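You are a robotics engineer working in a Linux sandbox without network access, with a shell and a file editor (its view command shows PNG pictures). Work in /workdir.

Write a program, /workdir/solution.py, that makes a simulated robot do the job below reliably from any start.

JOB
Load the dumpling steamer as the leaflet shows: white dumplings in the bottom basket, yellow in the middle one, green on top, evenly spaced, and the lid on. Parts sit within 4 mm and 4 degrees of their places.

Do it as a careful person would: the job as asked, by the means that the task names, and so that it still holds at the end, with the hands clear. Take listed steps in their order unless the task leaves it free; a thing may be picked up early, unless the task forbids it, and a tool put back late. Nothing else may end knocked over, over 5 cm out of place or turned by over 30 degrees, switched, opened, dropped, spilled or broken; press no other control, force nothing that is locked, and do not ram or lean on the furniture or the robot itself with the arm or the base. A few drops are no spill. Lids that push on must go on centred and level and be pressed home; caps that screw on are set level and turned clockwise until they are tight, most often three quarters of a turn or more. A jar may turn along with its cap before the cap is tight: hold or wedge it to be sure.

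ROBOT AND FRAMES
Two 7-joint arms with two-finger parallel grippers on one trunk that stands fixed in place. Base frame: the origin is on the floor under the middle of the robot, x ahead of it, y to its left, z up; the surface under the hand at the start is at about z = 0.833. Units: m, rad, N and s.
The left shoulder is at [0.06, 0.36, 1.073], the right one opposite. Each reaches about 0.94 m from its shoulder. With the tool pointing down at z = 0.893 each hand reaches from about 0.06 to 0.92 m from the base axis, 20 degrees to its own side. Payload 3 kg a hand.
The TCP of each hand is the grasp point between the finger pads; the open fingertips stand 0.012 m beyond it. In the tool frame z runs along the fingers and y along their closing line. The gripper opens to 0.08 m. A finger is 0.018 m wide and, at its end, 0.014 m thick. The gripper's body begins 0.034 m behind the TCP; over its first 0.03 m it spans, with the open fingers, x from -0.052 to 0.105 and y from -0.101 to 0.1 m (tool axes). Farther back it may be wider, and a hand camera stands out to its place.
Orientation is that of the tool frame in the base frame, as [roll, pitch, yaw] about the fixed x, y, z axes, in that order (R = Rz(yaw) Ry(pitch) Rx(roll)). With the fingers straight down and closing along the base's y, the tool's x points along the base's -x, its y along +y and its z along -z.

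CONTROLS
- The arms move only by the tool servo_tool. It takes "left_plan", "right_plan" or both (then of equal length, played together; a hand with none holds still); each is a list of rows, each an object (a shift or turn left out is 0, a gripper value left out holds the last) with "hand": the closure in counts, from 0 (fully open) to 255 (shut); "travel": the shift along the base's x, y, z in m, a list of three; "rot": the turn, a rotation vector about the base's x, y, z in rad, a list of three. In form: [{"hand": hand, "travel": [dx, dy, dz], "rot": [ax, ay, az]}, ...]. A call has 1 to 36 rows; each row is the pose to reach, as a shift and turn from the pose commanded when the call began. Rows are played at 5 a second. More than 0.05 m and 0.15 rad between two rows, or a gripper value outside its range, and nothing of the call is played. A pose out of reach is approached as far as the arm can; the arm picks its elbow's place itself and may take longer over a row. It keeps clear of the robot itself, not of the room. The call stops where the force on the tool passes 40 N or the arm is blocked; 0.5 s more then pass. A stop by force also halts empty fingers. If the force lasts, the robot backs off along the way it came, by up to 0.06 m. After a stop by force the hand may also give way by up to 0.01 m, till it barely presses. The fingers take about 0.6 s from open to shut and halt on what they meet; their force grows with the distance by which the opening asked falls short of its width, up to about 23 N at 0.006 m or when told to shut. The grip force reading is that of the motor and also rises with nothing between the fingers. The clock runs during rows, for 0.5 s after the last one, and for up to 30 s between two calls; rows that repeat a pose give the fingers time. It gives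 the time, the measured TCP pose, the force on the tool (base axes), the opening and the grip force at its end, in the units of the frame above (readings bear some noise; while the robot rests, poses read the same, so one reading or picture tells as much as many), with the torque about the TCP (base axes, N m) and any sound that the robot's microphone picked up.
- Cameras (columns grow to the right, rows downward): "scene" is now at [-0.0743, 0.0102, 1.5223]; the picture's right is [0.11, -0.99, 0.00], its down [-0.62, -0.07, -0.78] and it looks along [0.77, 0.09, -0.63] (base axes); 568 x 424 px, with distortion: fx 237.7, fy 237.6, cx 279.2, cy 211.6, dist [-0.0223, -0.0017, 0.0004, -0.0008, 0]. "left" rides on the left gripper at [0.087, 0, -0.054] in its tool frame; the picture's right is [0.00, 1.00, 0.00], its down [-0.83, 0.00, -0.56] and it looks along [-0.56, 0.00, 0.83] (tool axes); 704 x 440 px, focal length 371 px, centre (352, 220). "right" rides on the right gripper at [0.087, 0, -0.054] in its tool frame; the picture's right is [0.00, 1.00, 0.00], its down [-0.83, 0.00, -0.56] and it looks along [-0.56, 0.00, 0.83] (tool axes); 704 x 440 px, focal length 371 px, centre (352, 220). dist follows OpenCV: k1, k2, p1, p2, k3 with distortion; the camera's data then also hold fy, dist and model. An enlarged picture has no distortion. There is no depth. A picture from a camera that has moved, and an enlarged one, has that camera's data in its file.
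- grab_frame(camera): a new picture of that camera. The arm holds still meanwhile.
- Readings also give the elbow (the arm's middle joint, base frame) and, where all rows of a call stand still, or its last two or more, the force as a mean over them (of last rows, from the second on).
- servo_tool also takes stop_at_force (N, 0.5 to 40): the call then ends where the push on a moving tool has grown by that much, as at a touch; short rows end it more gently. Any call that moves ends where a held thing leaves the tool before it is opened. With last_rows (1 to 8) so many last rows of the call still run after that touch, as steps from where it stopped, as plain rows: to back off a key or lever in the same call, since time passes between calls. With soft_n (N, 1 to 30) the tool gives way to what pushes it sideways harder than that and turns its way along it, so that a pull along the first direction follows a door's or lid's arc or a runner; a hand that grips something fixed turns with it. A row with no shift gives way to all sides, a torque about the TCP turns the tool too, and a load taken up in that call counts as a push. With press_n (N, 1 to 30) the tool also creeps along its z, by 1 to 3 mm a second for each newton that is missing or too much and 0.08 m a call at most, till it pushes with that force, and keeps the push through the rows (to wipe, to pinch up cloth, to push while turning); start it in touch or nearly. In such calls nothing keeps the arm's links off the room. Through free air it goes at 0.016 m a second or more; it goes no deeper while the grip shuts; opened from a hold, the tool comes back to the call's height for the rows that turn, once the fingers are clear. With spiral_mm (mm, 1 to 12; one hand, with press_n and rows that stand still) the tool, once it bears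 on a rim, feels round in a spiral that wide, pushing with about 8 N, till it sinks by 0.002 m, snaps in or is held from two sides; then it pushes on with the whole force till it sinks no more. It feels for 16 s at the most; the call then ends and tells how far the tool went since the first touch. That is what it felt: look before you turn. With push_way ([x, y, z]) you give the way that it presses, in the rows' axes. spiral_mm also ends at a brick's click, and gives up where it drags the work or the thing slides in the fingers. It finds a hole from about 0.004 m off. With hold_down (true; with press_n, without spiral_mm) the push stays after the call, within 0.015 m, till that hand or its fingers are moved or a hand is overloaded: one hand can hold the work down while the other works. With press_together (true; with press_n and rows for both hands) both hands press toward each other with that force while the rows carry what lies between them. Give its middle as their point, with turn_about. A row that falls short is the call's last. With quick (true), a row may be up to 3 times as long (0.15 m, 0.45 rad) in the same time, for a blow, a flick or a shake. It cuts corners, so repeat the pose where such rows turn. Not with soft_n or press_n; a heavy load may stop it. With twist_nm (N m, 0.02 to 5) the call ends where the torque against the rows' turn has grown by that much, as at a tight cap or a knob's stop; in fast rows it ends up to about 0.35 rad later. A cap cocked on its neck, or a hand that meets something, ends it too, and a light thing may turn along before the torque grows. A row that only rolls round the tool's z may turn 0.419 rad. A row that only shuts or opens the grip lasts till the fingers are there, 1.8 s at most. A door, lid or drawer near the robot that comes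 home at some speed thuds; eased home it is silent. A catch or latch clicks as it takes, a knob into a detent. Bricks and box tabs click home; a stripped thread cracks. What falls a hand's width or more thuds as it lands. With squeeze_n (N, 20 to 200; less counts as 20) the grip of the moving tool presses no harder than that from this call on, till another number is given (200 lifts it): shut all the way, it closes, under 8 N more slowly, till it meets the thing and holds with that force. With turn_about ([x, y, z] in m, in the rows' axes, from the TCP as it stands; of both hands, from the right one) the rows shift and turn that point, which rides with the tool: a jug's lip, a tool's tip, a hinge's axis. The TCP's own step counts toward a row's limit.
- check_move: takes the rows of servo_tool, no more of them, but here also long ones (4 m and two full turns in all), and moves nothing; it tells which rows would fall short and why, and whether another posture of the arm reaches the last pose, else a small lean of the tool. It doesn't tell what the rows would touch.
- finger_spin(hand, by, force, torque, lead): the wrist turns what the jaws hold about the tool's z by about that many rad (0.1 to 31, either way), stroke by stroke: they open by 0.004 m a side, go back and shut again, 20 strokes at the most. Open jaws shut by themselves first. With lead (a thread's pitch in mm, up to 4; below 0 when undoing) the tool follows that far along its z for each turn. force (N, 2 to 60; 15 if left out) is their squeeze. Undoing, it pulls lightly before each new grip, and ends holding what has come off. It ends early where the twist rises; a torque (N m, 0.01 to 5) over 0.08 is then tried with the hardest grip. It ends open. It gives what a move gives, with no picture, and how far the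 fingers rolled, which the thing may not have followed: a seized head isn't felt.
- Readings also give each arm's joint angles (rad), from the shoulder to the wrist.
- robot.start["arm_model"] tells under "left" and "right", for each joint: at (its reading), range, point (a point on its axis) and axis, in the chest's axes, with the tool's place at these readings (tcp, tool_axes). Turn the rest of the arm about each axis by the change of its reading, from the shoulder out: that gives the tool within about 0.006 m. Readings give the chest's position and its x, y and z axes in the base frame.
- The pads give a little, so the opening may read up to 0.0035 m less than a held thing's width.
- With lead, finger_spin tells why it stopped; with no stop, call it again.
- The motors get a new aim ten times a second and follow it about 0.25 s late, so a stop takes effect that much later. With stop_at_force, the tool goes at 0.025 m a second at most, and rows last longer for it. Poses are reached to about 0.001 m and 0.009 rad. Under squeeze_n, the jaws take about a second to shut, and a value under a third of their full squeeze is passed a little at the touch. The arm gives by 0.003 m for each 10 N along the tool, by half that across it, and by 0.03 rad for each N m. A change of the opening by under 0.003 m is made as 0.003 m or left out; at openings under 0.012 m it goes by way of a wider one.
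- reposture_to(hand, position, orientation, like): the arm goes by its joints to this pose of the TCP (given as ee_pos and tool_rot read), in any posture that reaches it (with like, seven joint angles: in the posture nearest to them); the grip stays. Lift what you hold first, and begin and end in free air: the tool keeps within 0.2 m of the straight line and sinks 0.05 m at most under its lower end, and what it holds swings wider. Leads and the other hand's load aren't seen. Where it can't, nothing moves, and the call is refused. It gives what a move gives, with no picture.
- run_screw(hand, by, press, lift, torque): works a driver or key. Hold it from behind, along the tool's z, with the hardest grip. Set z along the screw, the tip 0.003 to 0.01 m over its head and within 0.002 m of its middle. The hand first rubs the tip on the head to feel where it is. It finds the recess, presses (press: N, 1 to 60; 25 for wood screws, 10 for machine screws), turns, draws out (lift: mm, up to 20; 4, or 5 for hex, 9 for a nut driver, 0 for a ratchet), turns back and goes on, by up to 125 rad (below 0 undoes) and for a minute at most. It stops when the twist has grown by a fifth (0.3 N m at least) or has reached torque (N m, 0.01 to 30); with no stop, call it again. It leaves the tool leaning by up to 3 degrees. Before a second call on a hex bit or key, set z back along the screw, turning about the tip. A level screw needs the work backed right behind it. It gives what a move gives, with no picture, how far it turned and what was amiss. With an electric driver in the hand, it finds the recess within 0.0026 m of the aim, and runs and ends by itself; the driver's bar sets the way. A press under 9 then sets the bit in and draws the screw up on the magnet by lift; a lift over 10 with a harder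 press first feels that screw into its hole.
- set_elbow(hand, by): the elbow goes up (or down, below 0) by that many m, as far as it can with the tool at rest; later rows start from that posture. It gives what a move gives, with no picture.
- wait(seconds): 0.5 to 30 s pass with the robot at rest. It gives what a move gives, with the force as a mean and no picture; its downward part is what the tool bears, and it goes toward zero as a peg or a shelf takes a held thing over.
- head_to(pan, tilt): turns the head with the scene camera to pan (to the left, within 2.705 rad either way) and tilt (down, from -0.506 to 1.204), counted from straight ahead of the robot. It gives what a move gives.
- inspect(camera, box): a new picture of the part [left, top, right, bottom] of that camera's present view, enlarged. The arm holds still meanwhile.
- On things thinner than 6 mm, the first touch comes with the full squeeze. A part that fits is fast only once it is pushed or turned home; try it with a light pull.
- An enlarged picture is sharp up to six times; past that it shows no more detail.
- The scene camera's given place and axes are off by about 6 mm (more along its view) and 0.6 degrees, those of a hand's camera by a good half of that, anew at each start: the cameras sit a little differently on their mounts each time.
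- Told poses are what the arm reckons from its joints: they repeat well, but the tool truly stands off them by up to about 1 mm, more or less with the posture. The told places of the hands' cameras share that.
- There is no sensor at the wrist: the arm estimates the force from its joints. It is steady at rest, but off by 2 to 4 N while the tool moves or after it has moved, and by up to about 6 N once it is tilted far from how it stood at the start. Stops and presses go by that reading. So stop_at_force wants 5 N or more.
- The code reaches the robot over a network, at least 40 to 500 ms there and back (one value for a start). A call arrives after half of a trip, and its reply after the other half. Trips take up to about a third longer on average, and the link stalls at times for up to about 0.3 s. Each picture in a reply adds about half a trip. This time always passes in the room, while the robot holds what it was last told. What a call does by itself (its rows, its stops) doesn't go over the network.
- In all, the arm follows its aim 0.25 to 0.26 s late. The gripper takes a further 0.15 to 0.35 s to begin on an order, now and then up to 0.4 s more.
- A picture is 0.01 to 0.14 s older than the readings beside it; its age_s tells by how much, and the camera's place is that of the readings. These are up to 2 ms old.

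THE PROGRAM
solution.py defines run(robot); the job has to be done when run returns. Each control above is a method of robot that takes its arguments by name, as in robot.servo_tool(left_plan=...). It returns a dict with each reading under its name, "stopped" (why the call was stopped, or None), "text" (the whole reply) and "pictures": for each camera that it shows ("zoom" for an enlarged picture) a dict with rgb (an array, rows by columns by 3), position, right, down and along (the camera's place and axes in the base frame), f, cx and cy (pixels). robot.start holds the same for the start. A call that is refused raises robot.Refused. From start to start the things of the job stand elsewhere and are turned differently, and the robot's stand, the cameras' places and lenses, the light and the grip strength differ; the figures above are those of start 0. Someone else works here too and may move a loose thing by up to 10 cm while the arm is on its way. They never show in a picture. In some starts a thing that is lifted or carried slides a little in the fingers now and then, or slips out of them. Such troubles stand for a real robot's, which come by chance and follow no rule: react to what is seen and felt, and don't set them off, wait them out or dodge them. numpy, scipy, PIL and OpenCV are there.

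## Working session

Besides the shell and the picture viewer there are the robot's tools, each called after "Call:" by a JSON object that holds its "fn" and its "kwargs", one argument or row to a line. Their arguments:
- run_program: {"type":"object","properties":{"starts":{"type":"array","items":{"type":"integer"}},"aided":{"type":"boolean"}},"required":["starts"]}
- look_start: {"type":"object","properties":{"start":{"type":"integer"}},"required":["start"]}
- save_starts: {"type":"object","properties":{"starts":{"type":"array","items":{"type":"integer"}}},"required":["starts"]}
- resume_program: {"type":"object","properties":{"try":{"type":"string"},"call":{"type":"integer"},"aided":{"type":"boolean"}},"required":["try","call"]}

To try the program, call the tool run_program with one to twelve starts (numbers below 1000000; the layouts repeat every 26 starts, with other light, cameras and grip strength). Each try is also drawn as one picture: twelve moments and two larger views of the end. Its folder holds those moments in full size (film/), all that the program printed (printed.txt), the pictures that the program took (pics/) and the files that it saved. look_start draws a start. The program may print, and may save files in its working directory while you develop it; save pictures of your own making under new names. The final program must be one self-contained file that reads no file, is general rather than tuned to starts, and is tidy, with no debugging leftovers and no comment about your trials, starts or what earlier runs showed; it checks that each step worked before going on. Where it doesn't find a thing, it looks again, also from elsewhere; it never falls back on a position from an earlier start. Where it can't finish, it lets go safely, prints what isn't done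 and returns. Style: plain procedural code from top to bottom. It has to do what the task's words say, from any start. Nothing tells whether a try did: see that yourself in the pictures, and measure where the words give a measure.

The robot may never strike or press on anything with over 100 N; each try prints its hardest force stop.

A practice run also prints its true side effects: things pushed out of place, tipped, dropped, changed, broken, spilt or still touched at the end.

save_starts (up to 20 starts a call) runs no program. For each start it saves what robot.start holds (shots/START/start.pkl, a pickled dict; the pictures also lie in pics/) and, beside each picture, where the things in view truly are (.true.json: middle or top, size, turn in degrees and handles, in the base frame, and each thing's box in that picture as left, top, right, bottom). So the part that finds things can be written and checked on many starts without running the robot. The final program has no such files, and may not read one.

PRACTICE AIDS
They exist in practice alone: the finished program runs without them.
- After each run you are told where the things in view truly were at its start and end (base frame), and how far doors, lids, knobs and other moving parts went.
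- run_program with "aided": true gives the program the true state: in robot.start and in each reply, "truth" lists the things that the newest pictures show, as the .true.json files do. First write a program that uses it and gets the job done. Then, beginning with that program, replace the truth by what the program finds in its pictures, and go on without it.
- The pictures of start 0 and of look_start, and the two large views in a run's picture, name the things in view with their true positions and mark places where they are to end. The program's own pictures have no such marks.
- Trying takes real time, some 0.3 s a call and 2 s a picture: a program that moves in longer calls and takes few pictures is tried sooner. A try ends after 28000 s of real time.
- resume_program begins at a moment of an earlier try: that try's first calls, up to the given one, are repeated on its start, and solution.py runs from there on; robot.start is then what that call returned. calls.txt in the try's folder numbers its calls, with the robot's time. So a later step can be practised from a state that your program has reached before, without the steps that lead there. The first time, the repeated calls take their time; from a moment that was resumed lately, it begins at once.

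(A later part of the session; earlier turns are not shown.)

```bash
            continue
        ring = fit_ring(view, kind, guess, [0.02, 0.02, 0.005, lean, lean])
        if ring['support'] < 0.4 or abs(ring['centre'][2] - centre[2]) > 0.008:
            continue
        ring['grain'], plain = find_grain(view, ring) if kind in GRAIN_FOLD else (0.0, 1.0)
        if plain > 0.45:
            rings.append(ring)
    rings.sort(key=lambda ring: -ring['support'])
    return [ring for i, ring in enumerate(rings) if all(apart(ring['centre'], r['centre']) > 0.1 for r in rings[:i])]


def find_handles(view, pot):
    """The direction of the pot's handles, or None."""
    corners = np.array([(0.073, 0.0203), (0.087, 0.0185), (0.0915, 0.013), (0.0915, -0.013), (0.087, -0.0185),
                        (0.073, -0.0203)]) @ [1, 1j]
    along = np.repeat(np.diff(corners)[::2], 10)
    wire = np.repeat(corners[::2], 10) + along * np.tile(np.linspace(0, 1, 10), 3)
    wire = wire + 1j * along / abs(along) * np.linspace(-0.003, 0.003, 7)[:, None]
    angles = np.radians(np.arange(-90, 270, 0.25))
    points, tangents = [np.exp(1j * angles)[:, None] * flat.ravel() for flat in (wire, along + 0 * wire)]
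    power = edge_strength(view, pot['centre'] + np.dstack([points.real, points.imag, 0 * points.real - 0.019]),
                          np.dstack([tangents.real, tangents.imag, 0 * tangents.real]) / abs(tangents)[..., None])
    score = (power / (power + 0.04)).mean(1).reshape(2, -1).sum(0)
    return angles[score.argmax()] if score.max() > 1.4 * np.median(score) else None


def find_board(view, near):
    """The dark square board within 0.15 m of a point, as its centre and direction; or None."""
    step = 0.0025
    grid = level_grid(np.r_[near[:2], TABLE + BOARD_THICKNESS], 0.3, step)
    pixels = project(view, grid)
    dark = -sample(view['log'], pixels)[..., 1].clip(-0.6, -0.1) * in_picture(view, pixels)
    spot = level_grid(np.zeros(3), 0.15, step) @ [1, 1j, 0]
    best, board = 0.22, None
    for angle in np.radians(np.arange(0, 90, 2)):
        local = spot * np.exp(-1j * angle)
        inside = BOARD_HALF - np.maximum(abs(local.real), abs(local.imag))
        rim = np.sign(inside) * (abs(inside) < 0.008)
        score = cv2.filter2D(dark, -1, rim / (rim > 0).sum(), borderType=cv2.BORDER_CONSTANT)
        score *= apart(grid, near) < 0.15
        if score.max() > best:
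            best, board = score.max(), {'centre': grid.reshape(-1, 3)[score.argmax()], 'angle': angle}
    return board


# ---------------------------------------------------------------- dumplings in a picture

def fit_outline(views, centre, axis, slack):
    """Fits a dumpling's outline to the edges in one or more views; gives its centre and the share that fits."""
    normals = circle(60)[:, :2]
    body = np.concatenate([radius * circle(60) + height * UP for radius, height in DUMPLING]) @ leaning(axis).T
    start = centre
    for width in (0.004, 0.002, 0.0012):
        seen = []
        for view in views:
            scale = view['f'] / ((centre - view['eye']) @ view['axes'][:, 2])
            outline = body[(project(view, centre + body) @ normals.T).argmax(0)]
            shifts = np.linspace(-1, 1, 41) * max(width * scale, 2)
            pixels = project(view, centre + outline)[:, None] + normals[:, None] * shifts[:, None]
            slope = sample(view['du'], pixels) * normals[:, None, :1] + sample(view['dv'], pixels) * normals[:, None, 1:]
            power = length(slope) * in_picture(view, pixels)
            best = power.argmax(1)
            good = (best > 0) & (best < len(shifts) - 1) & (power.max(1) > 0.012)
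            seen.append((view, outline[good], pixels[good, best[good]], normals[good] / scale))

        def misses(trial):
            gaps = np.concatenate([((project(view, trial + outline) - pixels) * normal).sum(1)
                                   for view, outline, pixels, normal in seen]) / 0.0006
            return np.r_[gaps / np.sqrt(1 + gaps ** 2), (trial - start) / slack]
        fit = least_squares(misses, centre, x_scale=0.001, max_nfev=30)
        centre = fit.x
    return centre, np.sum(abs(fit.fun[:-3]) < 0.75) / (60 * len(views))


def find_crown(view, middle):
    """The axis round which the picture looks most like a flat crown with pleats that run away from it."""
    best = (view['eye'] - middle) / length(view['eye'] - middle)
    for spacing, half in ((0.06, 1.32), (0.015, 0.06)):
        leans = level_grid(np.zeros(3), half, spacing).reshape(-1, 3)
        axes = turn(leans[length(leans) < 1.35])[:, :, 2] @ leaning(best).T
        out = circle(36) @ leaning(axes).transpose(0, 2, 1)
        round_about, downhill = np.cross(axes[:, None], out), out - 0.6 * axes[:, None]

        def edges(radius, height, tangents):
            power = edge_strength(view, middle + radius * out + height * axes[:, None], tangents)
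            return (power / (power + 0.02)).mean(1)
        score = np.maximum(edges(0.005, 0.0162, round_about), edges(0.0055, 0.0156, round_about))
        score -= (edges(0.0025, 0.0165, round_about) + edges(0.0025, 0.0165, out)) / 2
        for radius, height in ((0.008, 0.013), (0.0105, 0.0115)):
            score += (edges(radius, height, downhill) - edges(radius, height, round_about)) / 2
        best = axes[score.argmax()]
    return best, score.max()


def measure_dumpling(view, dumpling, height_slack=0.006):
    """Adds the axis to a dumpling that is seen from near, and fits its centre anew."""
    centre, axis = dumpling['centre'], UP
    for _ in range(2):
        middle = centre + 0.0025 * axis
        axis, crown = find_crown(view, middle)
        axis = UP if axis[2] > np.cos(0.16) else axis
        centre, support = fit_outline([view], middle - 0.0025 * axis, axis, [0.01, 0.01, height_slack])
    dumpling.update(centre=centre, axis=axis, support=support, crown=crown, view=view)


def colour_of_dumpling(view, centre):
    return colour_of(view, centre + level_grid(np.zeros(3), 0.008, 0.002) @ view['axes'].T)


def find_dumplings(view, centre, half, height_slack=0.006, least=0.5):
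    """All dumplings whose waist is at about the height of centre and within half of it."""
    step = 0.0015 if half > 0.2 else 0.001
    grid = level_grid(centre + 0.003 * UP, half + 0.03, step)
    edges = edge_directions(view, grid)
    edges = cv2.GaussianBlur(np.dstack([edges.real, edges.imag]), (0, 0), 0.0007 / step)
    away = (grid - view['eye']) @ [1, 1j, 0] / (view['eye'][2] - centre[2])
    long, wide = np.hypot(0.0185, 0.0135 * abs(away)) / step, 0.0185 / step
    away /= abs(away) + 1e-9
    index = np.tensordot([1, 1j], np.indices(away.shape), 1)
    score = 0
    for cos, sin, _ in circle(24):
        spot = index + away * (long * cos + 1j * wide * sin)
        normal = away * (cos / long + 1j * sin / wide)
        score += (sample(edges, np.dstack([spot.imag, spot.real])) @ [1, 1j] * (abs(normal) / normal) ** 2).real / 24
    dumplings = []
    for guess in peaks(grid, score * in_picture(view, project(view, grid), 12), least, int(0.03 / step)):
        colour = colour_of_dumpling(view, guess)
        if colour in COLOURS:
            waist, support = fit_outline([view], guess - 0.003 * UP, UP, [0.01, 0.01, height_slack])
            if support > 0.4:
                dumplings.append({'kind': colour, 'centre': waist, 'axis': UP, 'support': support})
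    return dumplings


# ---------------------------------------------------------------- reach and clearance

def pose(job, hand):
    readings = job['readings']
    return np.array(readings[hand + '_ee_pos']), Rotation.from_euler('xyz', readings[hand + '_tool_rot']).as_matrix()


def wrist(hand, position, rotation):
    """The place of the wrist joint, from the shoulder."""
    fingers = rotation[..., 2]
    behind = position - HAND_LENGTH * fingers - SHOULDER[hand]
    across = behind - (behind * fingers).sum(-1, keepdims=True) * fingers
    return behind - WRIST_OFFSET * across / length(across)[..., None]


def bearing(hand, position):
    return np.angle((position - SHOULDER[hand]) @ [1, 1j, 0])


def wrist_turn(hand, position, rotation):
    """How far the last joint is from the middle of its range."""
    yaw = np.arctan2(-rotation[..., 0, 1], rotation[..., 1, 1])
    return wrap(yaw - bearing(hand, position) + SIDE[hand] * np.pi / 4)


def reach_to_spare(hand, position, rotation):
    spare = ARM_LENGTH - length(wrist(hand, position, rotation))
    return np.where(abs(wrist_turn(hand, position, rotation)) < 2.55, spare, -1.0)


def pull_in(hand, position, rotation):
    """The position, drawn level towards the shoulder as far as it is out of reach."""
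    for _ in range(4):
        excess = (length(wrist(hand, position, rotation)) - ARM_LENGTH).clip(0)
        position = position - excess[..., None] * spokes(bearing(hand, position))
    return position


def hand_points(opening):
    """Points of the hand in the tool frame, each with a radius round it."""
    points = [(x, side * (opening / 2 + np.interp(z, [-0.022, -0.004], [0.026, 0.0145])), z, 0)
              for side in (-1, 1) for z in (0.012, 0.004, -0.004, -0.01, -0.016, -0.022, -0.028, -0.034)
              for x in np.array([-1, 0, 1]) * np.interp(z, [-0.022, 0.004, 0.012], [0.0105, 0.009, 0.008])]
    points += [(x, side * opening / 2, 0.012, 0) for side in (-1, 1) for x in (-0.008, 0.008)]
    points += [(x, y, -0.034, 0) for x in (-0.022, 0.022) for y in np.linspace(-0.104, 0.104, 31)]
    points += [(x, y, z, 0) for x in (-0.033, 0.033) for y in np.linspace(-0.104, 0.104, 11) for z in (-0.05, -0.1)]
    points += [(x, y, -0.044, 0) for x in np.linspace(-0.052, -0.028, 5) for y in (-0.017, 0.017)]
    points += [(x, y, np.interp(x, [0.071, 0.096, 0.109], [-0.0635, -0.049, -0.07]), 0)
               for x in np.r_[np.linspace(0.04, 0.096, 10), 0.103, 0.109] for y in (-0.0125, 0.0125)]
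    points += [(0, 0, z, 0.055) for z in (-0.14, -0.18, -0.22)]
    return np.array(points)


def obstacles(job, skip):
    """What stands on the table, as upright tubes: x, y, inner radius, outer radius, top."""
    tubes = []
    for thing in job['things'] + job['inside'] + job['stack'][-1:]:
        x, y, z = thing['centre']
        if thing is skip:
            continue
        if thing['kind'] in COLOURS:
            tubes.append((x, y, -1, 0.019, z + 0.019))
        elif thing['kind'] == 'lid':
            tubes += [(x, y, -1, 0.073, z), (x, y, -1, 0.012, z + 0.018)]
        else:
            tubes += [(x, y, 0.066, 0.073, z), (x, y, -1, 0.07, z - FLOOR - 0.003)]
    for pot in job['stack'][:1]:
        tubes += [(*(pot['centre'] + side * 0.075 * spokes(job['handles']))[:2], -1, 0.025, TABLE + 0.055)
                  for side in (-1, 1)]
    return tubes


def inside_board(job, points):
    """How far points lie within the board's outline; below zero outside it."""
    if job['board'] is None:
        return np.full(points.shape[:-1], -1.0)
    local = (points - job['board']['centre']) @ turn(job['board']['angle'] * UP)
    return BOARD_HALF - abs(local[..., :2]).max(-1)


def clearance(job, hand, positions, rotations, opening, target=None):
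    """The least distance from hand, forearm and load to anything but the target, for each of many poses.

    With a target, the hand also keeps out of the unknown space behind it and behind the pot.
    """
    local = np.vstack([hand_points(opening)] + job['load'])
    joint = SHOULDER[hand] + wrist(hand, positions, rotations)
    forearm = joint[:, None] - np.array([0, 0.08, 0.16, 0.24])[:, None] * spokes(bearing(hand, joint))[:, None]
    points = np.concatenate([positions[:, None] + local[:, :3] @ rotations.transpose(0, 2, 1), forearm], 1)
    points, radii = points.astype(np.float32), np.r_[local[:, 3], [0.07] * 4].astype(np.float32)
    bottoms = points[..., 2] - radii
    lowest = bottoms.min(0)
    low = lowest < TABLE + 0.05
    above_board = np.maximum(bottoms[:, low] - TABLE - BOARD_THICKNESS + 0.003, -inside_board(job, points[:, low]) - 0.002)
    least = np.minimum(bottoms.min(1) - TABLE + 0.003, above_board.min(1, initial=1))
    for x, y, inner, outer, top in obstacles(job, target):
        low = lowest < top + 0.03
        if low.any() and apart(positions, np.array([x, y, 0])).min() < (0.22 if top < TABLE + 0.08 else 0.6):
            radius = np.hypot(points[:, low, 0] - x, points[:, low, 1] - y)
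            beside = np.maximum(radius - outer, inner - radius) - radii[low]
            least = np.minimum(least, np.maximum(beside, bottoms[:, low] - top).min(1))
    if target is not None:
        back = max([target['centre'][0] + 0.085] + [pot['centre'][0] + 0.17 for pot in job['stack'][:1]])
        least = np.minimum(least, back - (points[..., 0] + radii).max(1))
    return least


def merit(job, hand, positions, rotations, opening, target, room):
    """How good poses are: their clearance up to room, and some reach to spare; -inf where they can't be used."""
    spare = reach_to_spare(hand, positions, rotations)
    usable = spare > 0
    free = np.full(spare.shape, -1.0)
    for rise in (0.0, 0.02, 0.045):
        if usable.any():
            raised = pull_in(hand, positions[usable] + rise * UP, rotations[usable])
            gap = clearance(job, hand, raised, rotations[usable], opening, target)
            free[usable] = gap if rise == 0 else np.minimum(gap, free[usable])
            usable &= (free > 0.0008) & (spare < 0.02)
    twist = abs(wrist_turn(hand, positions, rotations) - SIDE[hand] * np.pi / 4)
    return np.where(free > 0.0008, free.clip(0, room) - room + 0.15 * (spare.clip(0, 0.02) - 0.02) - 0.0001 * twist, -np.inf)


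# ---------------------------------------------------------------- moving

def leg(hand, start, end, step):
    """Poses from start to end, all within reach, with the last joint turning the way that its range allows."""
    (p0, r0), (p1, r1) = start, end
    swing = wrist_turn(hand, p1, r1) + bearing(hand, p1) - wrist_turn(hand, p0, r0) - bearing(hand, p0)
    rest = Rotation.from_matrix(turn(-swing * UP) @ r1 @ r0.T).as_rotvec()
    count = int(max(length(p1 - p0) / step, np.hypot(swing, length(rest)) / 0.11)) + 1
    shares = np.arange(1, count + 1)[:, None] / count
    rotations = turn(shares * swing * UP) @ turn(shares * rest) @ r0
    return pull_in(hand, p0 + shares * (p1 - p0), rotations), rotations


def move(job, hand, position, rotation, step=0.03, **options):
    """One straight move, taken up again where only a change of the grip cut it short. True if it got there."""
    for _ in range(8):
        here, facing = pose(job, hand)
        positions, rotations = leg(hand, (here, facing), (position, rotation), step)
        rows = [{'travel': (p - here).tolist(), 'rot': Rotation.from_matrix(r @ facing.T).as_rotvec().tolist()}
                for p, r in zip(positions[:26], rotations)]
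        job['readings'] = job['robot'].servo_tool(**{hand + '_plan': rows}, **options)
        stopped = job['readings']['stopped']
        if ('held thing' not in stopped) if stopped else len(rows) == len(positions):
            break
    here, facing = pose(job, hand)
    return length(here - positions[-1]) < 0.005 and length(Rotation.from_matrix(facing @ rotation.T).as_rotvec()) < 0.05


def travel(job, hand, position, rotation):
    """Up, across at the lowest height that clears everything, and down. The other hand makes way first."""
    for other in job['busy'] - {hand}:
        park(job, other)
    job['busy'] = {hand}
    start = pose(job, hand)
    for height in np.arange(max(start[0][2], position[2]), max(start[0][2], position[2], 1.24) + 0.01, 0.015):
        rise, across = [(pull_in(hand, np.r_[p[:2], height], r), r) for p, r in (start, (position, rotation))]
        if clearance(job, hand, *leg(hand, rise, across, 0.015), job['readings'][hand + '_opening']).min() > 0.018:
            break
    step = 0.02 if job['load'] else 0.04
    stops = [rise] * (height > start[0][2] + 0.003) + [across] * (height > position[2] + 0.003) + [(position, rotation)]
    return all(move(job, hand, *stop, step) for stop in stops)


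def park(job, hand):
    job['busy'] = {hand}
    travel(job, hand, np.array([0.48, SIDE[hand] * 0.47, 1.17]), tool(0.0))
    job['busy'] = set()


def lower(job, hand, position, rotation):
    """Feels its way down to a pose, and gives the height that it stopped short by."""
    for _ in range(3):
        before = pose(job, hand)[0][2]
        move(job, hand, position, rotation, 0.005, stop_at_force=6)
        height = pose(job, hand)[0][2]
        if height - position[2] < 0.002 or before - height < 0.001:
            break
    return height - position[2]


def lift(job, hand, height):
    here, facing = pose(job, hand)
    return move(job, hand, here + height * UP, facing, 0.01)


def set_opening(job, hand, width):
    job['readings'] = job['robot'].servo_tool(**{hand + '_plan': [{'hand': 255 * (1 - width / 0.08)}]})
    return job['readings'][hand + '_opening']


# ---------------------------------------------------------------- looking

def look(job, hand):
    return make_view(job['robot'].grab_frame(camera=hand)['pictures'][hand], job['mounts'][hand])


def calibrate(job, hand):
    for _ in range(3):
        picture = job['robot'].grab_frame(camera=hand)['pictures'][hand]
        job['mounts'][hand] = find_mount(picture, *pose(job, hand), job['readings'][hand + '_opening'])
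        if job['mounts'][hand] is not None:
            return True
        here, facing = pose(job, hand)
        move(job, hand, here + 0.02 * UP, turn(0.4 * UP) @ facing)
    return False


def look_at(job, hand, thing, distance, attempt=0):
    """A near view of a thing from as straight above as the arm allows; later attempts look from the side."""
    yaws, tilts = np.meshgrid(YAWS[::2], np.linspace(-0.7, 0.3, 11))
    rotations = tool(yaws.ravel(), tilts.ravel())
    sights = rotations @ [-np.sin(0.43), 0, np.cos(0.43)]
    positions = thing['centre'] - distance * sights - rotations @ [0.087, 0, -0.054]
    steep = 0.45 if attempt or thing['kind'] == 'pot' else 0.15
    swing = wrist_turn(hand, positions, rotations) - wrist_turn(hand, *pose(job, hand))
    score = merit(job, hand, positions, rotations, 0.08, {'centre': thing['centre']}, 0.025)
    score -= 0.02 * abs(np.arccos(-sights[:, 2]) - steep) + 0.002 * abs(abs(swing) - min(attempt, 2))
    best = score.argmax()
    if np.isfinite(score[best]):
        travel(job, hand, positions[best], rotations[best])
    return look(job, hand)


def behind_stack(job, view, point):
    for top in job['stack'][-1:]:
        rise = min(1, (top['centre'][2] - point[2]) / (view['eye'][2] - point[2]))
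        return apart(point + np.linspace(0, rise, 30)[:, None] * (view['eye'] - point), top['centre']).min() < 0.08
    return False


def notice(job, view, kinds):
    """Brings the list of loose things up to date with what a view shows of those kinds."""
    middle = on_plane(view, view['middle'], TABLE * UP) * [1, 1, 0]
    half = min(0.38, view['eye'][2] - TABLE)
    found = find_dumplings(view, middle + (TABLE + WAIST + 0.005) * UP, half) if 'white' in kinds else []
    for kind in set(kinds) & set(HEIGHT):
        found += find_rings(view, kind, middle + (TABLE + HEIGHT[kind]) * UP, half)
    found = [thing for thing in found if not behind_stack(job, view, thing['centre'])
             and all(apart(thing['centre'], spot) > 0.012 for spot in job['mistakes'])]
    for thing in job['things']:
        pixel = project(view, thing['centre'])
        margin = view['f'] * (0.03 if thing['kind'] in COLOURS else 0.085) / length(thing['centre'] - view['eye'])
        plain = (in_picture(view, pixel, margin) and pixel[1] + margin < 330 and thing['kind'] in kinds
                 and abs(thing['centre'] - middle)[:2].max() < half and not behind_stack(job, view, thing['centre']))
        if not plain and all(apart(thing['centre'], new['centre']) > 0.025 for new in found):
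            found.append(thing)
    job['things'] = found


def loose(job, kind):
    return [thing for thing in job['things'] if thing['kind'] == kind]


def nearest(things, point, within):
    things = [thing for thing in things if apart(thing['centre'], point) < within]
    return min(things, key=lambda thing: apart(thing['centre'], point), default=None)


def survey(job, kind, wanted):
    """Looks over the table, from one place after another, till it knows of as many things of a kind as wanted."""
    middle = job['stack'][0]['centre'][1] if job['stack'] else 0.0
    hands = ('left', 'right') if kind in ('pot', 'basket') else ('right', 'left')
    for x, aside, yaw in ((0.6, 0.2, 0.0), (0.5, 0.03, 0.0), (0.66, 0.36, 0.5), (0.6, 0.33, -0.5)):
        for hand in hands:
            travel(job, hand, np.array([x, middle + SIDE[hand] * aside, 1.17]), tool(-SIDE[hand] * yaw))
            view = look(job, hand)
            notice(job, view, COLOURS + ('basket', 'lid') + ('pot',) * (not job['stack']))
            dumplings = [thing['centre'] for thing in job['things'] if thing['kind'] in COLOURS]
            if hand == 'right' and dumplings:
                job['board'] = find_board(view, np.median(dumplings, 0)) or job['board']
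            if len(loose(job, kind)) >= wanted:
                return True
    return bool(loose(job, kind))


def look_closely(job, hand, thing):
    """Looks at a loose thing from near, and gives it as it is now; None if it isn't there."""
    dumpling = thing['kind'] in COLOURS
    for attempt in range(2):
        view = look_at(job, hand, thing, 0.16 if dumpling else 0.22, attempt)
        notice(job, view, COLOURS + (() if dumpling else (thing['kind'],)))
        found = nearest(loose(job, thing['kind']), thing['centre'], 0.03)
        if found is not None and found is not thing:
            if dumpling:
                measure_dumpling(view, found)
            if found['support'] > 0.6:
                return found
    job['things'] = [other for other in job['things'] if apart(other['centre'], thing['centre']) > 0.03]
    return None


def look_at_stack(job, hand, kind=None):
    """Measures the stack's top anew, with what lies in it. Given a kind, takes a new part of it as the top."""
    for attempt in range(4):
        top = job['stack'][-1]
        raised = {'kind': kind, 'centre': top['centre'] + (HEIGHT[kind] - FOOT) * UP} if kind else None
        view = look_at(job, hand, raised or top, 0.2 + 0.04 * (attempt > 1), attempt)
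        for expected in [raised] * bool(kind) + [top]:
            rings = find_rings(view, expected['kind'], expected['centre'], 0.12, 0.05)
            if rings and rings[0]['support'] > 0.6:
                if expected is top:
                    shift = (rings[0]['centre'] - top['centre']) * [1, 1, 0]
                    for part in job['stack']:
                        part['centre'] = part['centre'] + shift
                else:
                    job['stack'].append(rings[0])
                job['inside'] = []
                if expected['kind'] == 'basket':
                    waist = job['stack'][-1]['centre'] + (WAIST - FLOOR) * UP
                    found = find_dumplings(view, waist, 0.055, 0.0005, 0.35)
                    job['inside'] = [d for d in found if apart(d['centre'], waist) < 0.055]
                    for dumpling in job['inside']:
                        measure_dumpling(view, dumpling, 0.0005)
                return view
    return None


def find_pot(job):
    for attempt in range(3):
        if not survey(job, 'pot', 1):
            return False
        pot = max(loose(job, 'pot'), key=lambda thing: thing['support'])
        hand = 'left' if pot['centre'][1] > -0.1 else 'right'
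        view = look_at(job, hand, pot, 0.26, attempt)
        job['things'] = [thing for thing in job['things'] if thing['kind'] != 'pot']
        for pot in find_rings(view, 'pot', pot['centre'], 0.1)[:1]:
            job['handles'] = find_handles(view, pot)
            if job['handles'] is not None:
                pot['centre'][2] = TABLE + HEIGHT['pot']
                job['stack'] = [pot]
                return True
    return False


# ---------------------------------------------------------------- baskets and lid

def part_grips(part):
    """The grips on a part, in its own frame: a basket by its wall, the lid by its knob."""
    if part['kind'] == 'basket':
        yaws, tilts, sides = (a.ravel() for a in np.meshgrid(YAWS, np.radians([0, -7, 7, -14, 14]), [-1, 1]))
        rotations = tool(yaws, tilts)
        return 0.069 * sides[:, None] * rotations[..., 1] - 0.018 * UP - 0.004 * rotations[..., 2], rotations, tilts
    yaws, tilts = (a.ravel() for a in np.meshgrid(YAWS, np.radians([-50, -44, -37, -30, -20, 0, 20])))
    rotations = tool(yaws, tilts)
    return KNOB * UP - 0.0065 * rotations[..., 2], rotations, tilts / 3


def seat_of(job, kind):
    """Where the next part belongs: on the top rim, as near to the pot's axis as its play allows."""
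    top, pot = job['stack'][-1]['centre'], job['stack'][0]['centre']
    return top + ((pot - top) * [1, 1, 0]).clip(-0.0007, 0.0007) + (HEIGHT[kind] - FOOT) * UP


def plan_part(job, parts):
    """The best part, hand, grip and turn; a part that can't be turned into line at once is turned part of the way."""
    best, plan = -np.inf, None
    for part in parts:
        kind, period = part['kind'], 2 * np.pi / GRAIN_FOLD[part['kind']]
        offsets, rotations, tilts = part_grips(part)
        seat, lean = seat_of(job, kind), leaning(part['axis'])
        needed = wrap(job['handles'] - part['grain'] - 0.3, period) + 0.3
        for hand in SIDE:
            picks = merit(job, hand, part['centre'] + offsets @ lean.T, lean @ rotations, OPEN[kind], part, 0.015)
            usable = np.flatnonzero(np.isfinite(picks))
            for angle in (needed, needed - np.sign(needed) * period, needed / 2, 0.0) if len(usable) else ():
                spin = turn(angle * UP)
                puts = merit(job, hand, seat + offsets[usable] @ spin.T, spin @ rotations[usable], OPEN[kind],
                             {'centre': seat}, 0.015)
                score = picks[usable] + puts - 0.01 * abs(tilts[usable]) - 0.002 * abs(angle - needed)
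                score -= 0.1 * abs(wrap(angle - needed, period)) + 0.05 * apart(part['centre'], seat * [0.8, 1, 1])
                if score.max() > best:
                    best, i = score.max(), usable[score.argmax()]
                    plan = {'hand': hand, 'part': part, 'offset': offsets[i], 'rotation': rotations[i], 'spin': spin}
    return plan


def held_part(job, hand, kind, grip):
    """The centre and axis of the held part in the tool frame, or None. grip: where they are expected."""
    here, facing = pose(job, hand)
    view = look(job, hand)
    fits = [fit_ring(view, kind, here + facing @ grip[0] - sag * UP, [0.003, 0.003, 0.004, 0.04, 0.04], True)
            for sag in (0.0, 0.004, 0.009)]
    ring = max(fits, key=lambda fit: fit['support'])
    if ring['support'] < 0.2 or job['readings'][hand + '_opening'] < 0.0025:
        return None
    return facing.T @ (ring['centre'] - here), facing.T @ ring['axis']


def let_go(job, hand, width):
    set_opening(job, hand, width)
    job['load'] = []
    lift(job, hand, 0.05)


def carry_part(job, plan):
    """Takes a basket or the lid and seats it on the stack; one that won't seat goes back where it was."""
    hand, part, kind = plan['hand'], plan['part'], plan['part']['kind']
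    lean = leaning(part['axis'])
    position, rotation = part['centre'] + lean @ plan['offset'], lean @ plan['rotation']
    set_opening(job, hand, OPEN[kind])
    if not travel(job, hand, position + 0.07 * UP, rotation):
        return
    rings = find_rings(look(job, hand), kind, part['centre'], 0.02, 0.05 if part['axis'][2] < 0.9995 else 1e-4)
    if not rings or apart(rings[0]['centre'], part['centre']) > 0.005:
        return
    position = position + (rings[0]['centre'] - part['centre']) * [1, 1, 0]
    move(job, hand, position + 0.035 * UP, rotation, 0.015)
    if lower(job, hand, position, rotation) > 0.004 or not 0.0025 < set_opening(job, hand, 0.0) < 0.028:
        let_go(job, hand, OPEN[kind])
        return
    origin = pose(job, hand)
    grip = (-plan['rotation'].T @ plan['offset'], plan['rotation'].T @ UP)
    job['things'] = [thing for thing in job['things'] if thing is not part]
    job['load'] = [np.r_[grip[0] + (0.075 - HEIGHT[kind]) * grip[1], 0.075]]
    lift(job, hand, 0.02)
    seat, rotation = seat_of(job, kind), plan['spin'] @ plan['rotation']
    travel(job, hand, seat - rotation @ grip[0] + 0.025 * UP, rotation)
    for _ in range(3):
        grip = held_part(job, hand, kind, grip)
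        if grip is None:
            break
        rotation = leaning(rotation @ grip[1]).T @ rotation
        position = seat - rotation @ grip[0]
        move(job, hand, position + 0.014 * UP, rotation, 0.01)
        if lower(job, hand, position - 0.0015 * UP, rotation) < 0.0045:
            let_go(job, hand, OPEN[kind])
            return
        lift(job, hand, 0.018)
    if job['readings'][hand + '_opening'] > 0.0025:
        travel(job, hand, origin[0] + 0.025 * UP, origin[1])
        lower(job, hand, origin[0] - 0.002 * UP, origin[1])
    let_go(job, hand, OPEN[kind])


def seated(job):
    """Whether the top part sits centred, level and right down on the one below."""
    below, top = job['stack'][-2:]
    rise = top['centre'][2] - below['centre'][2] - (HEIGHT[top['kind']] - FOOT)
    return (abs(rise) < 0.0025 and top['axis'][2] > np.cos(0.04) and apart(top['centre'], below['centre']) < 0.0045)


def stack_part(job, kind):
    """Puts a basket or the lid on the stack, with its slats or weave in line with the handles."""
    count = len(job['stack']) + 1
    for attempt in range(7):
        if len(job['stack']) == count:
            top = job['stack'][-1]
            in_line = abs(wrap(top['grain'] - job['handles'], 2 * np.pi / GRAIN_FOLD[kind])) < 0.045
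            if seated(job) and (in_line or attempt > 4):
                top['centre'][2] = job['stack'][-2]['centre'][2] + HEIGHT[kind] - FOOT
                return True
            job['stack'].pop()
            job['inside'] = []
            plan = plan_part(job, [top])
        else:
            plan = survey(job, kind, 1) and plan_part(job, loose(job, kind))
            if plan:
                look_at_stack(job, plan['hand'])
                part = look_closely(job, plan['hand'], plan['part'])
                plan = part and plan_part(job, [part])
        if plan:
            carry_part(job, plan)
        if look_at_stack(job, plan['hand'] if plan else 'left', kind) is None:
            return False
    return len(job['stack']) == count and seated(job)


# ---------------------------------------------------------------- dumplings

def dumpling_grips(job, hand, dumpling, opening):
    """For each tilt to the dumpling's axis and each depth of grip: the merit and rotation of the best yaw."""
    yaws, tilts, depths = np.meshgrid(YAWS, TILTS, DEPTHS, indexing='ij')
    rotations = leaning(dumpling['axis']) @ tool(yaws, tilts)
    positions = dumpling['centre'] - depths[..., None] * rotations[..., 2]
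    level = (abs(rotations[..., 2, 1]) < 0.1) & (rotations[..., 2, 2] < -0.55)
    score = np.full(yaws.shape, -np.inf)
    score[level] = merit(job, hand, positions[level], rotations[level], opening, dumpling, 0.005)
    score -= 0.01 * abs(rotations[..., 2, 1]) + 0.001 * abs(tilts) + 0.15 * depths
    best = score.argmax(0)
    return score.max(0), np.take_along_axis(rotations, best[None, :, :, None, None], 0)[0]


def best_carry(picks, puts):
    """The best grip that does for taking up and for putting down: merit, both rotations, depth."""
    both = picks[0] + puts[0]
    best = np.unravel_index(both.argmax(), both.shape)
    return {'merit': both[best], 'pick': picks[1][best], 'put': puts[1][best], 'depth': DEPTHS[best[1]]}


def places(job):
    """The three places in the top basket, as dumplings' centres."""
    top, pot = job['stack'][-1]['centre'], job['stack'][0]['centre']
    middle = top + (pot - top) * [0.5, 0.5, 0] + (WAIST - FLOOR) * UP
    return middle + PLACE_RADIUS * spokes(job['handles'] + PLACE_ANGLES)


def resting_spots(job, dumpling):
    """Free flat spots among the things on the table that both hands come near to, on the board if possible."""
    pot = job['stack'][0]['centre']
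    spots = level_grid(pot * [1, 1, 0], 0.3, 0.01).reshape(-1, 3)
    inside = inside_board(job, spots)
    spots[:, 2] = TABLE + WAIST + BOARD_THICKNESS * (inside > 0)
    room = np.min([apart(spots, np.array([x, y, 0])) - outer for x, y, _, outer, _ in obstacles(job, None)], 0)
    stretch = np.max([apart(spots, shoulder) for shoulder in SHOULDER.values()], 0)
    score = room.clip(0, 0.075) - (stretch - 0.72).clip(0) + 0.03 * (inside > 0) - 0.1 * apart(spots, dumpling['centre'])
    score[(room < 0.04) | ((inside < 0.024) & (inside > -0.045)) | (spots[:, 0] < job['front'] + 0.02)] = -np.inf
    chosen = []
    while len(chosen) < 6 and np.isfinite(score.max()):
        chosen.append(spots[score.argmax()])
        score[apart(spots, chosen[-1]) < 0.035] = -np.inf
    return chosen


def plan_dumpling(job, dumplings, targets, looked_with=None):
    """The next carry: straight to a place if any hand can, else to a spot from which one can."""
    picks = {(hand, i): dumpling_grips(job, hand, dumpling, OPEN['dumpling'])
             for hand in SIDE for i, dumpling in enumerate(dumplings)}
    others = {**job, 'inside': [d for d in job['inside'] if not any(d is moved for moved in dumplings[:1])]}
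    puts = {(hand, j): dumpling_grips(others, hand, {'centre': target, 'axis': UP}, OPEN['release'])
            for hand in SIDE for j, target in enumerate(targets)}
    carries = [[max(({**best_carry(picks[hand, i], puts[hand, j]), 'hand': hand, 'dumpling': dumpling, 'target': target}
                     for hand in SIDE), key=lambda carry: carry['merit'] + 0.002 * (carry['hand'] == looked_with))
                for j, target in enumerate(targets)] for i, dumpling in enumerate(dumplings)]
    merits = np.array([[max(carry['merit'], -1) for carry in row] for row in carries])
    i, j = max(zip(*linear_sum_assignment(-merits)), key=lambda pair: merits[pair])
    if merits[i, j] > -1:
        return {**carries[i][j], 'final': True}
    (hand, i), reachable = max(picks.items(), key=lambda item: item[1][0].max())
    for spot in resting_spots(job, dumplings[i]) if np.isfinite(reachable[0].max()) else ():
        rests = {h: dumpling_grips(job, h, {'centre': spot, 'axis': UP}, OPEN['dumpling']) for h in SIDE}
        carry = best_carry(reachable, rests[hand])
        onward = max(best_carry(rests[h], grips)['merit'] for (h, _), grips in puts.items())
        if np.isfinite(carry['merit'] + onward):
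            return {**carry, 'hand': hand, 'dumpling': dumplings[i], 'target': spot, 'final': False}
    return None


def grip_gently(job, hand):
    """Closes on a dumpling in two small steps, till the pads just bear on it."""
    for touch in (0.037, 0.0362, 0.0355):
        set_opening(job, hand, set_opening(job, hand, touch) - 0.0022)
        job['readings'] = job['robot'].wait(seconds=0.5)
        if job['readings'][hand + '_finger_force'] > 0.6:
            return True
        set_opening(job, hand, OPEN['release'])
    return False


def held_dumpling(job, hand, view, colour, grip):
    """The centre of the held dumpling in the tool frame, or None. grip: where it is expected."""
    here, facing = pose(job, hand)
    fits = [fit_outline([view], here + facing @ grip - sag * UP, UP, [0.0015, 0.0015, 0.003]) for sag in (0.0, 0.004)]
    centre, support = max(fits, key=lambda fit: fit[1])
    if support < 0.3 or colour_of_dumpling(view, centre) != colour:
        return None
    return facing.T @ (centre - here)


def carry_dumpling(job, plan):
    """Takes a dumpling and sets it down at the plan's target; True if it was let go there."""
    hand, dumpling, grip = plan['hand'], plan['dumpling'], plan['depth'] * UP
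    in_basket = any(dumpling is other for other in job['inside'])
    width = OPEN['release'] + 0.002 if in_basket else OPEN['dumpling']
    set_opening(job, hand, width)
    if not travel(job, hand, dumpling['centre'] - plan['pick'] @ grip + 0.05 * UP, plan['pick']):
        return False
    view = look(job, hand)
    slack = [0.01, 0.01, 0.0005 if in_basket else 0.004]
    centre, support = fit_outline([view], dumpling['centre'], dumpling['axis'], slack)
    if support < 0.35 or apart(centre, dumpling['centre']) > 0.006 or colour_of_dumpling(view, centre) != dumpling['kind']:
        return False
    centre, _ = fit_outline([view, dumpling['view']], dumpling['centre'], dumpling['axis'], slack)
    position = centre - plan['pick'] @ grip
    move(job, hand, position + 0.03 * UP, plan['pick'], 0.015)
    if lower(job, hand, position, plan['pick']) > 0.004 or not grip_gently(job, hand):
        let_go(job, hand, width)
        return False
    origin = pose(job, hand)
    job['things'] = [thing for thing in job['things'] if thing is not dumpling]
    job['inside'] = [thing for thing in job['inside'] if thing is not dumpling]
    job['load'] = [np.r_[grip + plan['put'].T @ (0.011 * UP), 0.02]]
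    lift(job, hand, 0.045)
    target, rotation = plan['target'], plan['put']
    there = travel(job, hand, target - rotation @ grip + (0.075 if plan['final'] else 0.03) * UP, rotation)
    view = look(job, hand)
    grip = held_dumpling(job, hand, view, dumpling['kind'], grip)
    if grip is None and job['readings'][hand + '_finger_force'] < 0.5:
        let_go(job, hand, width)
        return plan['final']
    if plan['final']:
        top = job['stack'][-1]['centre']
        rim = fit_ring(view, 'basket', top, [0.004, 0.004, 0.0005, 1e-4, 1e-4])
        there &= rim['support'] > 0.2
        target = target + (rim['centre'] - top) * [1, 1, 0]
    position = target - rotation @ (plan['depth'] * UP if grip is None else grip)
    if there:
        move(job, hand, position + 0.04 * UP if plan['final'] else position + 0.015 * UP, rotation, 0.01)
        if lower(job, hand, position, rotation) < 0.005:
            let_go(job, hand, OPEN['release'])
            return True
        lift(job, hand, 0.04)
    travel(job, hand, origin[0] + 0.045 * UP, origin[1])
    lower(job, hand, *origin)
    let_go(job, hand, OPEN['release'])
    return plan['final']


def fill_basket(job, colour):
    """Brings three dumplings of a colour to their places in the top basket."""
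    for attempt in range(18):
        tolerance = PLACE_TOLERANCE if attempt < 12 else 0.0035
        targets, strays = [], list(job['inside'])
        for place in places(job):
            dumpling = nearest([d for d in strays if d['axis'] is UP], place, tolerance)
            strays = [d for d in strays if d is not dumpling]
            targets += [place] * (dumpling is None)
        if not targets:
            return True
        if strays:
            targets.sort(key=lambda place: apart(place, strays[0]['centre']))
            plan = plan_dumpling(job, strays[:1], targets[:1])
        else:
            plan = survey(job, colour, len(targets)) and plan_dumpling(job, loose(job, colour), targets)
            if plan:
                hand = plan['hand']
                dumpling = look_closely(job, hand, plan['dumpling'])
                plan = dumpling and plan_dumpling(job, [dumpling], [plan['target']] if plan['final'] else targets, hand)
        if plan and (carry_dumpling(job, plan) and plan['final'] or strays):
            if look_at_stack(job, plan['hand']) is None:
                return False
    return False


# ---------------------------------------------------------------- the job

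def run(robot):
    job = {'robot': robot, 'readings': robot.start, 'mounts': {}, 'busy': set(SIDE), 'load': [],
           'things': [], 'mistakes': [], 'board': None, 'stack': [], 'handles': None, 'inside': [], 'front': None}
    steps = [(stack_part, 'basket'), (fill_basket, 'white'), (stack_part, 'basket'), (fill_basket, 'yellow'),
             (stack_part, 'basket'), (fill_basket, 'green'), (stack_part, 'lid')]
    if calibrate(job, 'left') and calibrate(job, 'right') and find_pot(job):
        survey(job, 'basket', 3)
        survey(job, 'lid', 1)
        job['front'] = min(thing['centre'][0] - (0.019 if thing['kind'] in COLOURS else 0.072)
                           for thing in job['things'] + job['stack'])
        while steps and steps[0][0](job, steps[0][1]):
            steps.pop(0)
    for hand in list(job['busy']):
        park(job, hand)
    print('Not done: ' + ', '.join(what for _, what in steps) if steps else 'The steamer is loaded.')
EOF
cat > dev/t14.py <<'EOF'
import sys,pickle,time,numpy as np
sys.path.insert(0,'dev')
import src
from src import *
from multiprocessing import Pool
np.set_printoptions(precision=3,suppress=True,linewidth=200)
V=pickle.load(open('dev/views.pkl','rb'))
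def kind_of(t):
    for k in list(HEIGHT)+list(COLOURS):
        if k in t['name']: return k
def work(a):
    p,m=a; v=make_view(p,m); out=[]; t0=time.time()
    job={'things':[],'stack':[],'mistakes':[]}
    notice(job,v,COLOURS+('basket','lid','pot')); t1=time.time()-t0
    used=set()
    for th in job['things']:
        T=[t for t in p['truth'] if kind_of(t)==th['kind'] and apart(np.array(t['centre']),th['centre'])<0.02]
        if not T: out.append(('false',p['id'],th['kind'],th['centre'],th['support'])); continue
        t=T[0]; used.add(id(t)); e=(th['centre']-t['centre'])[:2]*1e3; g=np.nan
        if th['kind'] in GRAIN_FOLD: g=np.degrees(wrap(th['grain']-np.radians(t['yaw']),2*np.pi/GRAIN_FOLD[th['kind']]))
        if th['kind']=='pot': h=find_handles(v,th); g=np.degrees(h) if h is not None else np.nan
        out.append(('ok',p['id'],th['kind'],length(e),g,length(th['centre']-v['eye']),th['support']))
    for t in p['truth']:
        k=kind_of(t); c=np.array(t['centre']); px=project(v,c)
        if k and id(t) not in used:
            mg=370*(0.03 if k in COLOURS else 0.085)/length(c-v['eye'])
            if in_picture(v,px,mg) and px[1]+mg<330 and length(c-v['eye'])<0.6: out.append(('miss',p['id'],k,c,px))
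    if p['hand']=='right':
        D=[t['centre'] for t in job['things'] if t['kind'] in COLOURS]; B=[t for t in p['truth'] if 'board' in t['name']]
        if D and B:
            b=find_board(v,np.median(D,0)); out.append(('board',p['id'],None if b is None else np.r_[(b['centre']-B[0]['centre'])[:2]*1e3,np.degrees(wrap(b['angle']-np.radians(B[0]['yaw']),np.pi/2))]))
    return out+[('time',t1)]
if __name__=='__main__':
    with Pool(2) as P: R=sum(P.map(work,V),[])
    pickle.dump(R,open('dev/t14.pkl','wb'))
    for r in R:
        if r[0] in('false','miss'): print(r)
    for k in list(HEIGHT)+list(COLOURS):
        a=np.array([r[3:] for r in R if r[0]=='ok' and r[2]==k]); near=a[a[:,2]<0.3]
        print(k,len(a),'err mean/max',a[:,0].mean(),a[:,0].max(),'near',near[:,0].mean(),near[:,0].max(),'ang near',np.nanmean(near[:,1]),np.nanstd(near[:,1]),np.isnan(near[:,1]).sum(),'all',np.nanstd(a[:,1]))
    print('board',[(r[1],r[2]) for r in R if r[0]=='board' and (r[2] is None or abs(r[2]).max()>5)], sum(r[0]=='board' for r in R))
    print('time',np.mean([r[1] for r in R if r[0]=='time']))
EOF
export OMP_NUM_THREADS=1 OPENBLAS_NUM_THREADS=1; time python3 dev/t14.py 2>&1 | cut -c1-900 | tail -80
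```

```text
('false', 'S23l', 'pot', array([0.655, 0.225, 0.902]), np.float64(0.5166666666666667))
('false', 'S23l', 'pot', array([0.727, 0.373, 0.902]), np.float64(0.44166666666666665))
('false', 'S24l', 'pot', array([0.656, 0.124, 0.905]), np.float64(0.5166666666666667))
('false', 'S25l', 'pot', array([0.739, 0.32 , 0.905]), np.float64(0.55))
('false', 'S25l', 'pot', array([0.823, 0.177, 0.903]), np.float64(0.5083333333333333))
('false', 'R1v1', 'lid', array([0.66 , 0.17 , 0.852]), np.float64(0.43333333333333335))
('false', 'R1v2', 'lid', array([0.665, 0.183, 0.857]), np.float64(0.4166666666666667))
('false', 'R1v2', 'pot', array([0.741, 0.322, 0.899]), np.float64(0.45))
('false', 'R1v2', 'pot', array([0.823, 0.18 , 0.899]), np.float64(0.4))
('false', 'R1v3', 'lid', array([0.832, 0.177, 0.858]), np.float64(0.44166666666666665))
('false', 'R1v5', 'pot', array([0.667, 0.174, 0.9  ]), np.float64(0.48333333333333334))
('false', 'R1v6', 'pot', array([0.743, 0.323, 0.902]), np.float64(0.49166666666666664))
('false', 'R4v0', 'lid', array([0.681, 0.328, 0.862]), np.float64(0.7166666666666667))
('false', 'R4v0', 'lid', array([0.894, 0.334, 0.863]), np.float64(0.6))
('false', 'R4v0', 'pot', array([0.839, 0.334, 0.904]), np.float64(0.5666666666666667))
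('false', 'R4v1', 'lid', array([0.664, 0.321, 0.855]), np.float64(0.4166666666666667))
('false', 'R4v1', 'pot', array([0.847, 0.329, 0.898]), np.float64(0.44166666666666665))
('false', 'R4v2', 'lid', array([0.762, 0.469, 0.863]), np.float64(0.5583333333333333))/workdir/dev/t14.py:40: RuntimeWarning: Mean of empty slice
  print(k,len(a),'err mean/max',a[:,0].mean(),a[:,0].max(),'near',near[:,0].mean(),near[:,0].max(),'ang near',np.nanmean(near[:,1]),np.nanstd(near[:,1]),np.isnan(near[:,1]).sum(),'all',np.nanstd(a[:,1]))
numpy/lib/_nanfunctions_impl.py:2015: RuntimeWarning: Degrees of freedom <= 0 for slice.
  var = nanvar(a, axis=axis, dtype=dtype, out=out, ddof=ddof,

('false', 'R4v2', 'lid', array([0.685, 0.317, 0.86 ]), np.float64(0.4083333333333333))
('false', 'R4v2', 'pot', array([0.657, 0.329, 0.904]), np.float64(0.9333333333333333))
('false', 'R4v4', 'white', array([0.676, 0.139, 0.845]), np.float64(0.45))
('false', 'R4v5', 'pot', array([0.672, 0.326, 0.899]), np.float64(0.44166666666666665))
('false', 'R4v6', 'lid', array([0.772, 0.478, 0.859]), np.float64(0.45))
('false', 'R4v6', 'pot', array([0.766, 0.472, 0.903]), np.float64(0.5083333333333333))
('false', 'R7v0', 'lid', array([0.873, 0.181, 0.865]), np.float64(0.65))
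('false', 'R7v0', 'lid', array([0.657, 0.183, 0.86 ]), np.float64(0.43333333333333335))
('false', 'R7v1', 'lid', array([0.666, 0.172, 0.853]), np.float64(0.4083333333333333))
('false', 'R7v1', 'pot', array([0.825, 0.171, 0.899]), np.float64(0.4083333333333333))
('false', 'R7v2', 'pot', array([0.742, 0.324, 0.898]), np.float64(0.4666666666666667))
('false', 'R7v2', 'pot', array([0.817, 0.182, 0.902]), np.float64(0.45))
('false', 'R7v2', 'pot', array([0.659, 0.181, 0.898]), np.float64(0.425))
('false', 'R7v4', 'white', array([ 0.678, -0.01 ,  0.839]), np.float64(0.45))
('false', 'R7v5', 'lid', array([0.651, 0.184, 0.863]), np.float64(0.4583333333333333))
('false', 'R7v5', 'pot', array([0.672, 0.179, 0.899]), np.float64(0.5916666666666667))
('false', 'R7v6', 'lid', array([0.749, 0.328, 0.855]), np.float64(0.4083333333333333))
('false', 'R7v6', 'pot', array([0.745, 0.324, 0.901]), np.float64(0.4583333333333333))
('false', 'R14v0', 'lid', array([0.872, 0.231, 0.862]), np.float64(0.6833333333333333))
('false', 'R14v0', 'lid', array([0.682, 0.231, 0.863]), np.float64(0.6333333333333333))
('false', 'R14v1', 'lid', array([0.663, 0.22 , 0.855]), np.float64(0.43333333333333335))
('false', 'R14v2', 'lid', array([0.738, 0.372, 0.86 ]), np.float64(0.49166666666666664))
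('false', 'R14v2', 'lid', array([0.66 , 0.236, 0.86 ]), np.float64(0.4166666666666667))
('false', 'R14v2', 'pot', array([0.741, 0.373, 0.898]), np.float64(0.45))
('false', 'R14v2', 'pot', array([0.826, 0.232, 0.897]), np.float64(0.43333333333333335))
('false', 'R14v5', 'pot', array([0.673, 0.225, 0.9  ]), np.float64(0.475))
('miss', 'R14v10', 'white', array([ 0.585, -0.045,  0.851]), array([531.006, 204.138]))
('false', 'R21v0', 'lid', array([0.871, 0.23 , 0.861]), np.float64(0.725))
('false', 'R21v0', 'lid', array([0.68 , 0.229, 0.862]), np.float64(0.7166666666666667))
('false', 'R21v0', 'pot', array([0.741, 0.382, 0.902]), np.float64(0.5666666666666667))
('false', 'R21v0', 'pot', array([0.654, 0.227, 0.902]), np.float64(0.525))
('false', 'R21v1', 'lid', array([0.663, 0.219, 0.857]), np.float64(0.45))
('false', 'R21v2', 'pot', array([0.745, 0.378, 0.899]), np.float64(0.5))
('false', 'R21v2', 'pot', array([0.657, 0.229, 0.898]), np.float64(0.425))
('false', 'R21v5', 'lid', array([0.67 , 0.228, 0.858]), np.float64(0.5))
('false', 'R21v5', 'pot', array([0.674, 0.225, 0.901]), np.float64(0.6))
('false', 'R21v6', 'lid', array([0.752, 0.38 , 0.855]), np.float64(0.4166666666666667))
('false', 'R21v6', 'pot', array([0.748, 0.377, 0.902]), np.float64(0.475))
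('false', 'R24v0', 'lid', array([0.682, 0.13 , 0.864]), np.float64(0.6416666666666667))
('false', 'R24v1', 'pot', array([0.66 , 0.12 , 0.901]), np.float64(0.48333333333333334))
('miss', 'R24v1', 'white', array([ 0.825, -0.351,  0.847]), array([ 42.238, 268.702]))
('false', 'R24v2', 'lid', array([0.696, 0.128, 0.859]), np.float64(0.48333333333333334))
('false', 'R24v2', 'lid', array([0.736, 0.277, 0.858]), np.float64(0.43333333333333335))
('false', 'R24v2', 'pot', array([0.738, 0.277, 0.899]), np.float64(0.45))
('false', 'R24v2', 'pot', array([0.823, 0.131, 0.899]), np.float64(0.44166666666666665))
('false', 'R24v2', 'pot', array([0.656, 0.133, 0.901]), np.float64(0.4))
('false', 'R24v4', 'white', array([ 0.673, -0.061,  0.844]), np.float64(0.4666666666666667))
('false', 'R24v5', 'pot', array([0.669, 0.132, 0.902]), np.float64(0.5))
('false', 'R24v6', 'lid', array([0.744, 0.286, 0.853]), np.float64(0.45))
('false', 'R24v6', 'pot', array([0.738, 0.278, 0.904]), np.float64(0.49166666666666664))
pot 89 err mean/max 1.5398996571353725 4.350828226897413 near 2.0510845288381243 3.937715761112022 ang near -5.383333333333334 19.480303442765518 2 all 13.06293456753003
basket 159 err mean/max 1.6171178788327596 4.771054404808659 near 1.8101580389230167 4.033933681478375 ang near -0.42661439010369184 0.8801805840588706 0 all 1.6529859534646911
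lid 7 err mean/max 1.4454733313757966 2.5941333085130647 near 1.3983804232293222 2.5941333085130647 ang near -0.3065987262608771 0.32593115816003176 0 all 0.3263586400225173
white 260 err mean/max 2.697410772450738 11.585639152405736 near 1.4242281776587618 4.02806813304488 ang near nan nan 54 all nan
yellow 271 err mean/max 2.7201329900010958 11.576234372498005 near 1.2263374199812715 3.2221429167404265 ang near nan nan 75 all nan
green 273 err mean/max 3.3575684410208155 11.372600669511888 near 1.3054014211117984 4.402603740886277 ang near nan nan 72 all nan
board [('S1r', array([-7.132,  0.172,  3.   ])), ('S4r', None), ('S8r', array([-6.167,  0.85 ,  1.   ])), ('S9r', None), ('S11r', None), ('S12r', None), ('S14r', array([-5.616, -1.269,  1.   ])), ('S17r', array([-6.007,  0.65 ,  2.   ])), ('S23r', None), ('R1v10', None), ('R1v11', None), ('R1v12', None), ('R4v9', None), ('R4v10', None), ('R4v11', None), ('R4v12', None), ('R7v9', None), ('R7v10', None), ('R7v11', None), ('R7v12', None), ('R14v9', None), ('R14v10', None), ('R14v11', None), ('R14v12', None), ('R21v9', None), ('R21v10', None), ('R21v11', None), ('R21v12', None), ('R24v9', None), ('R24v10', None), ('R24v11', None), ('R24v12', None)] 61
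time 0.9908738837522619
real	1m29.892s
user	2m45.290s
sys	0m2.811s
```

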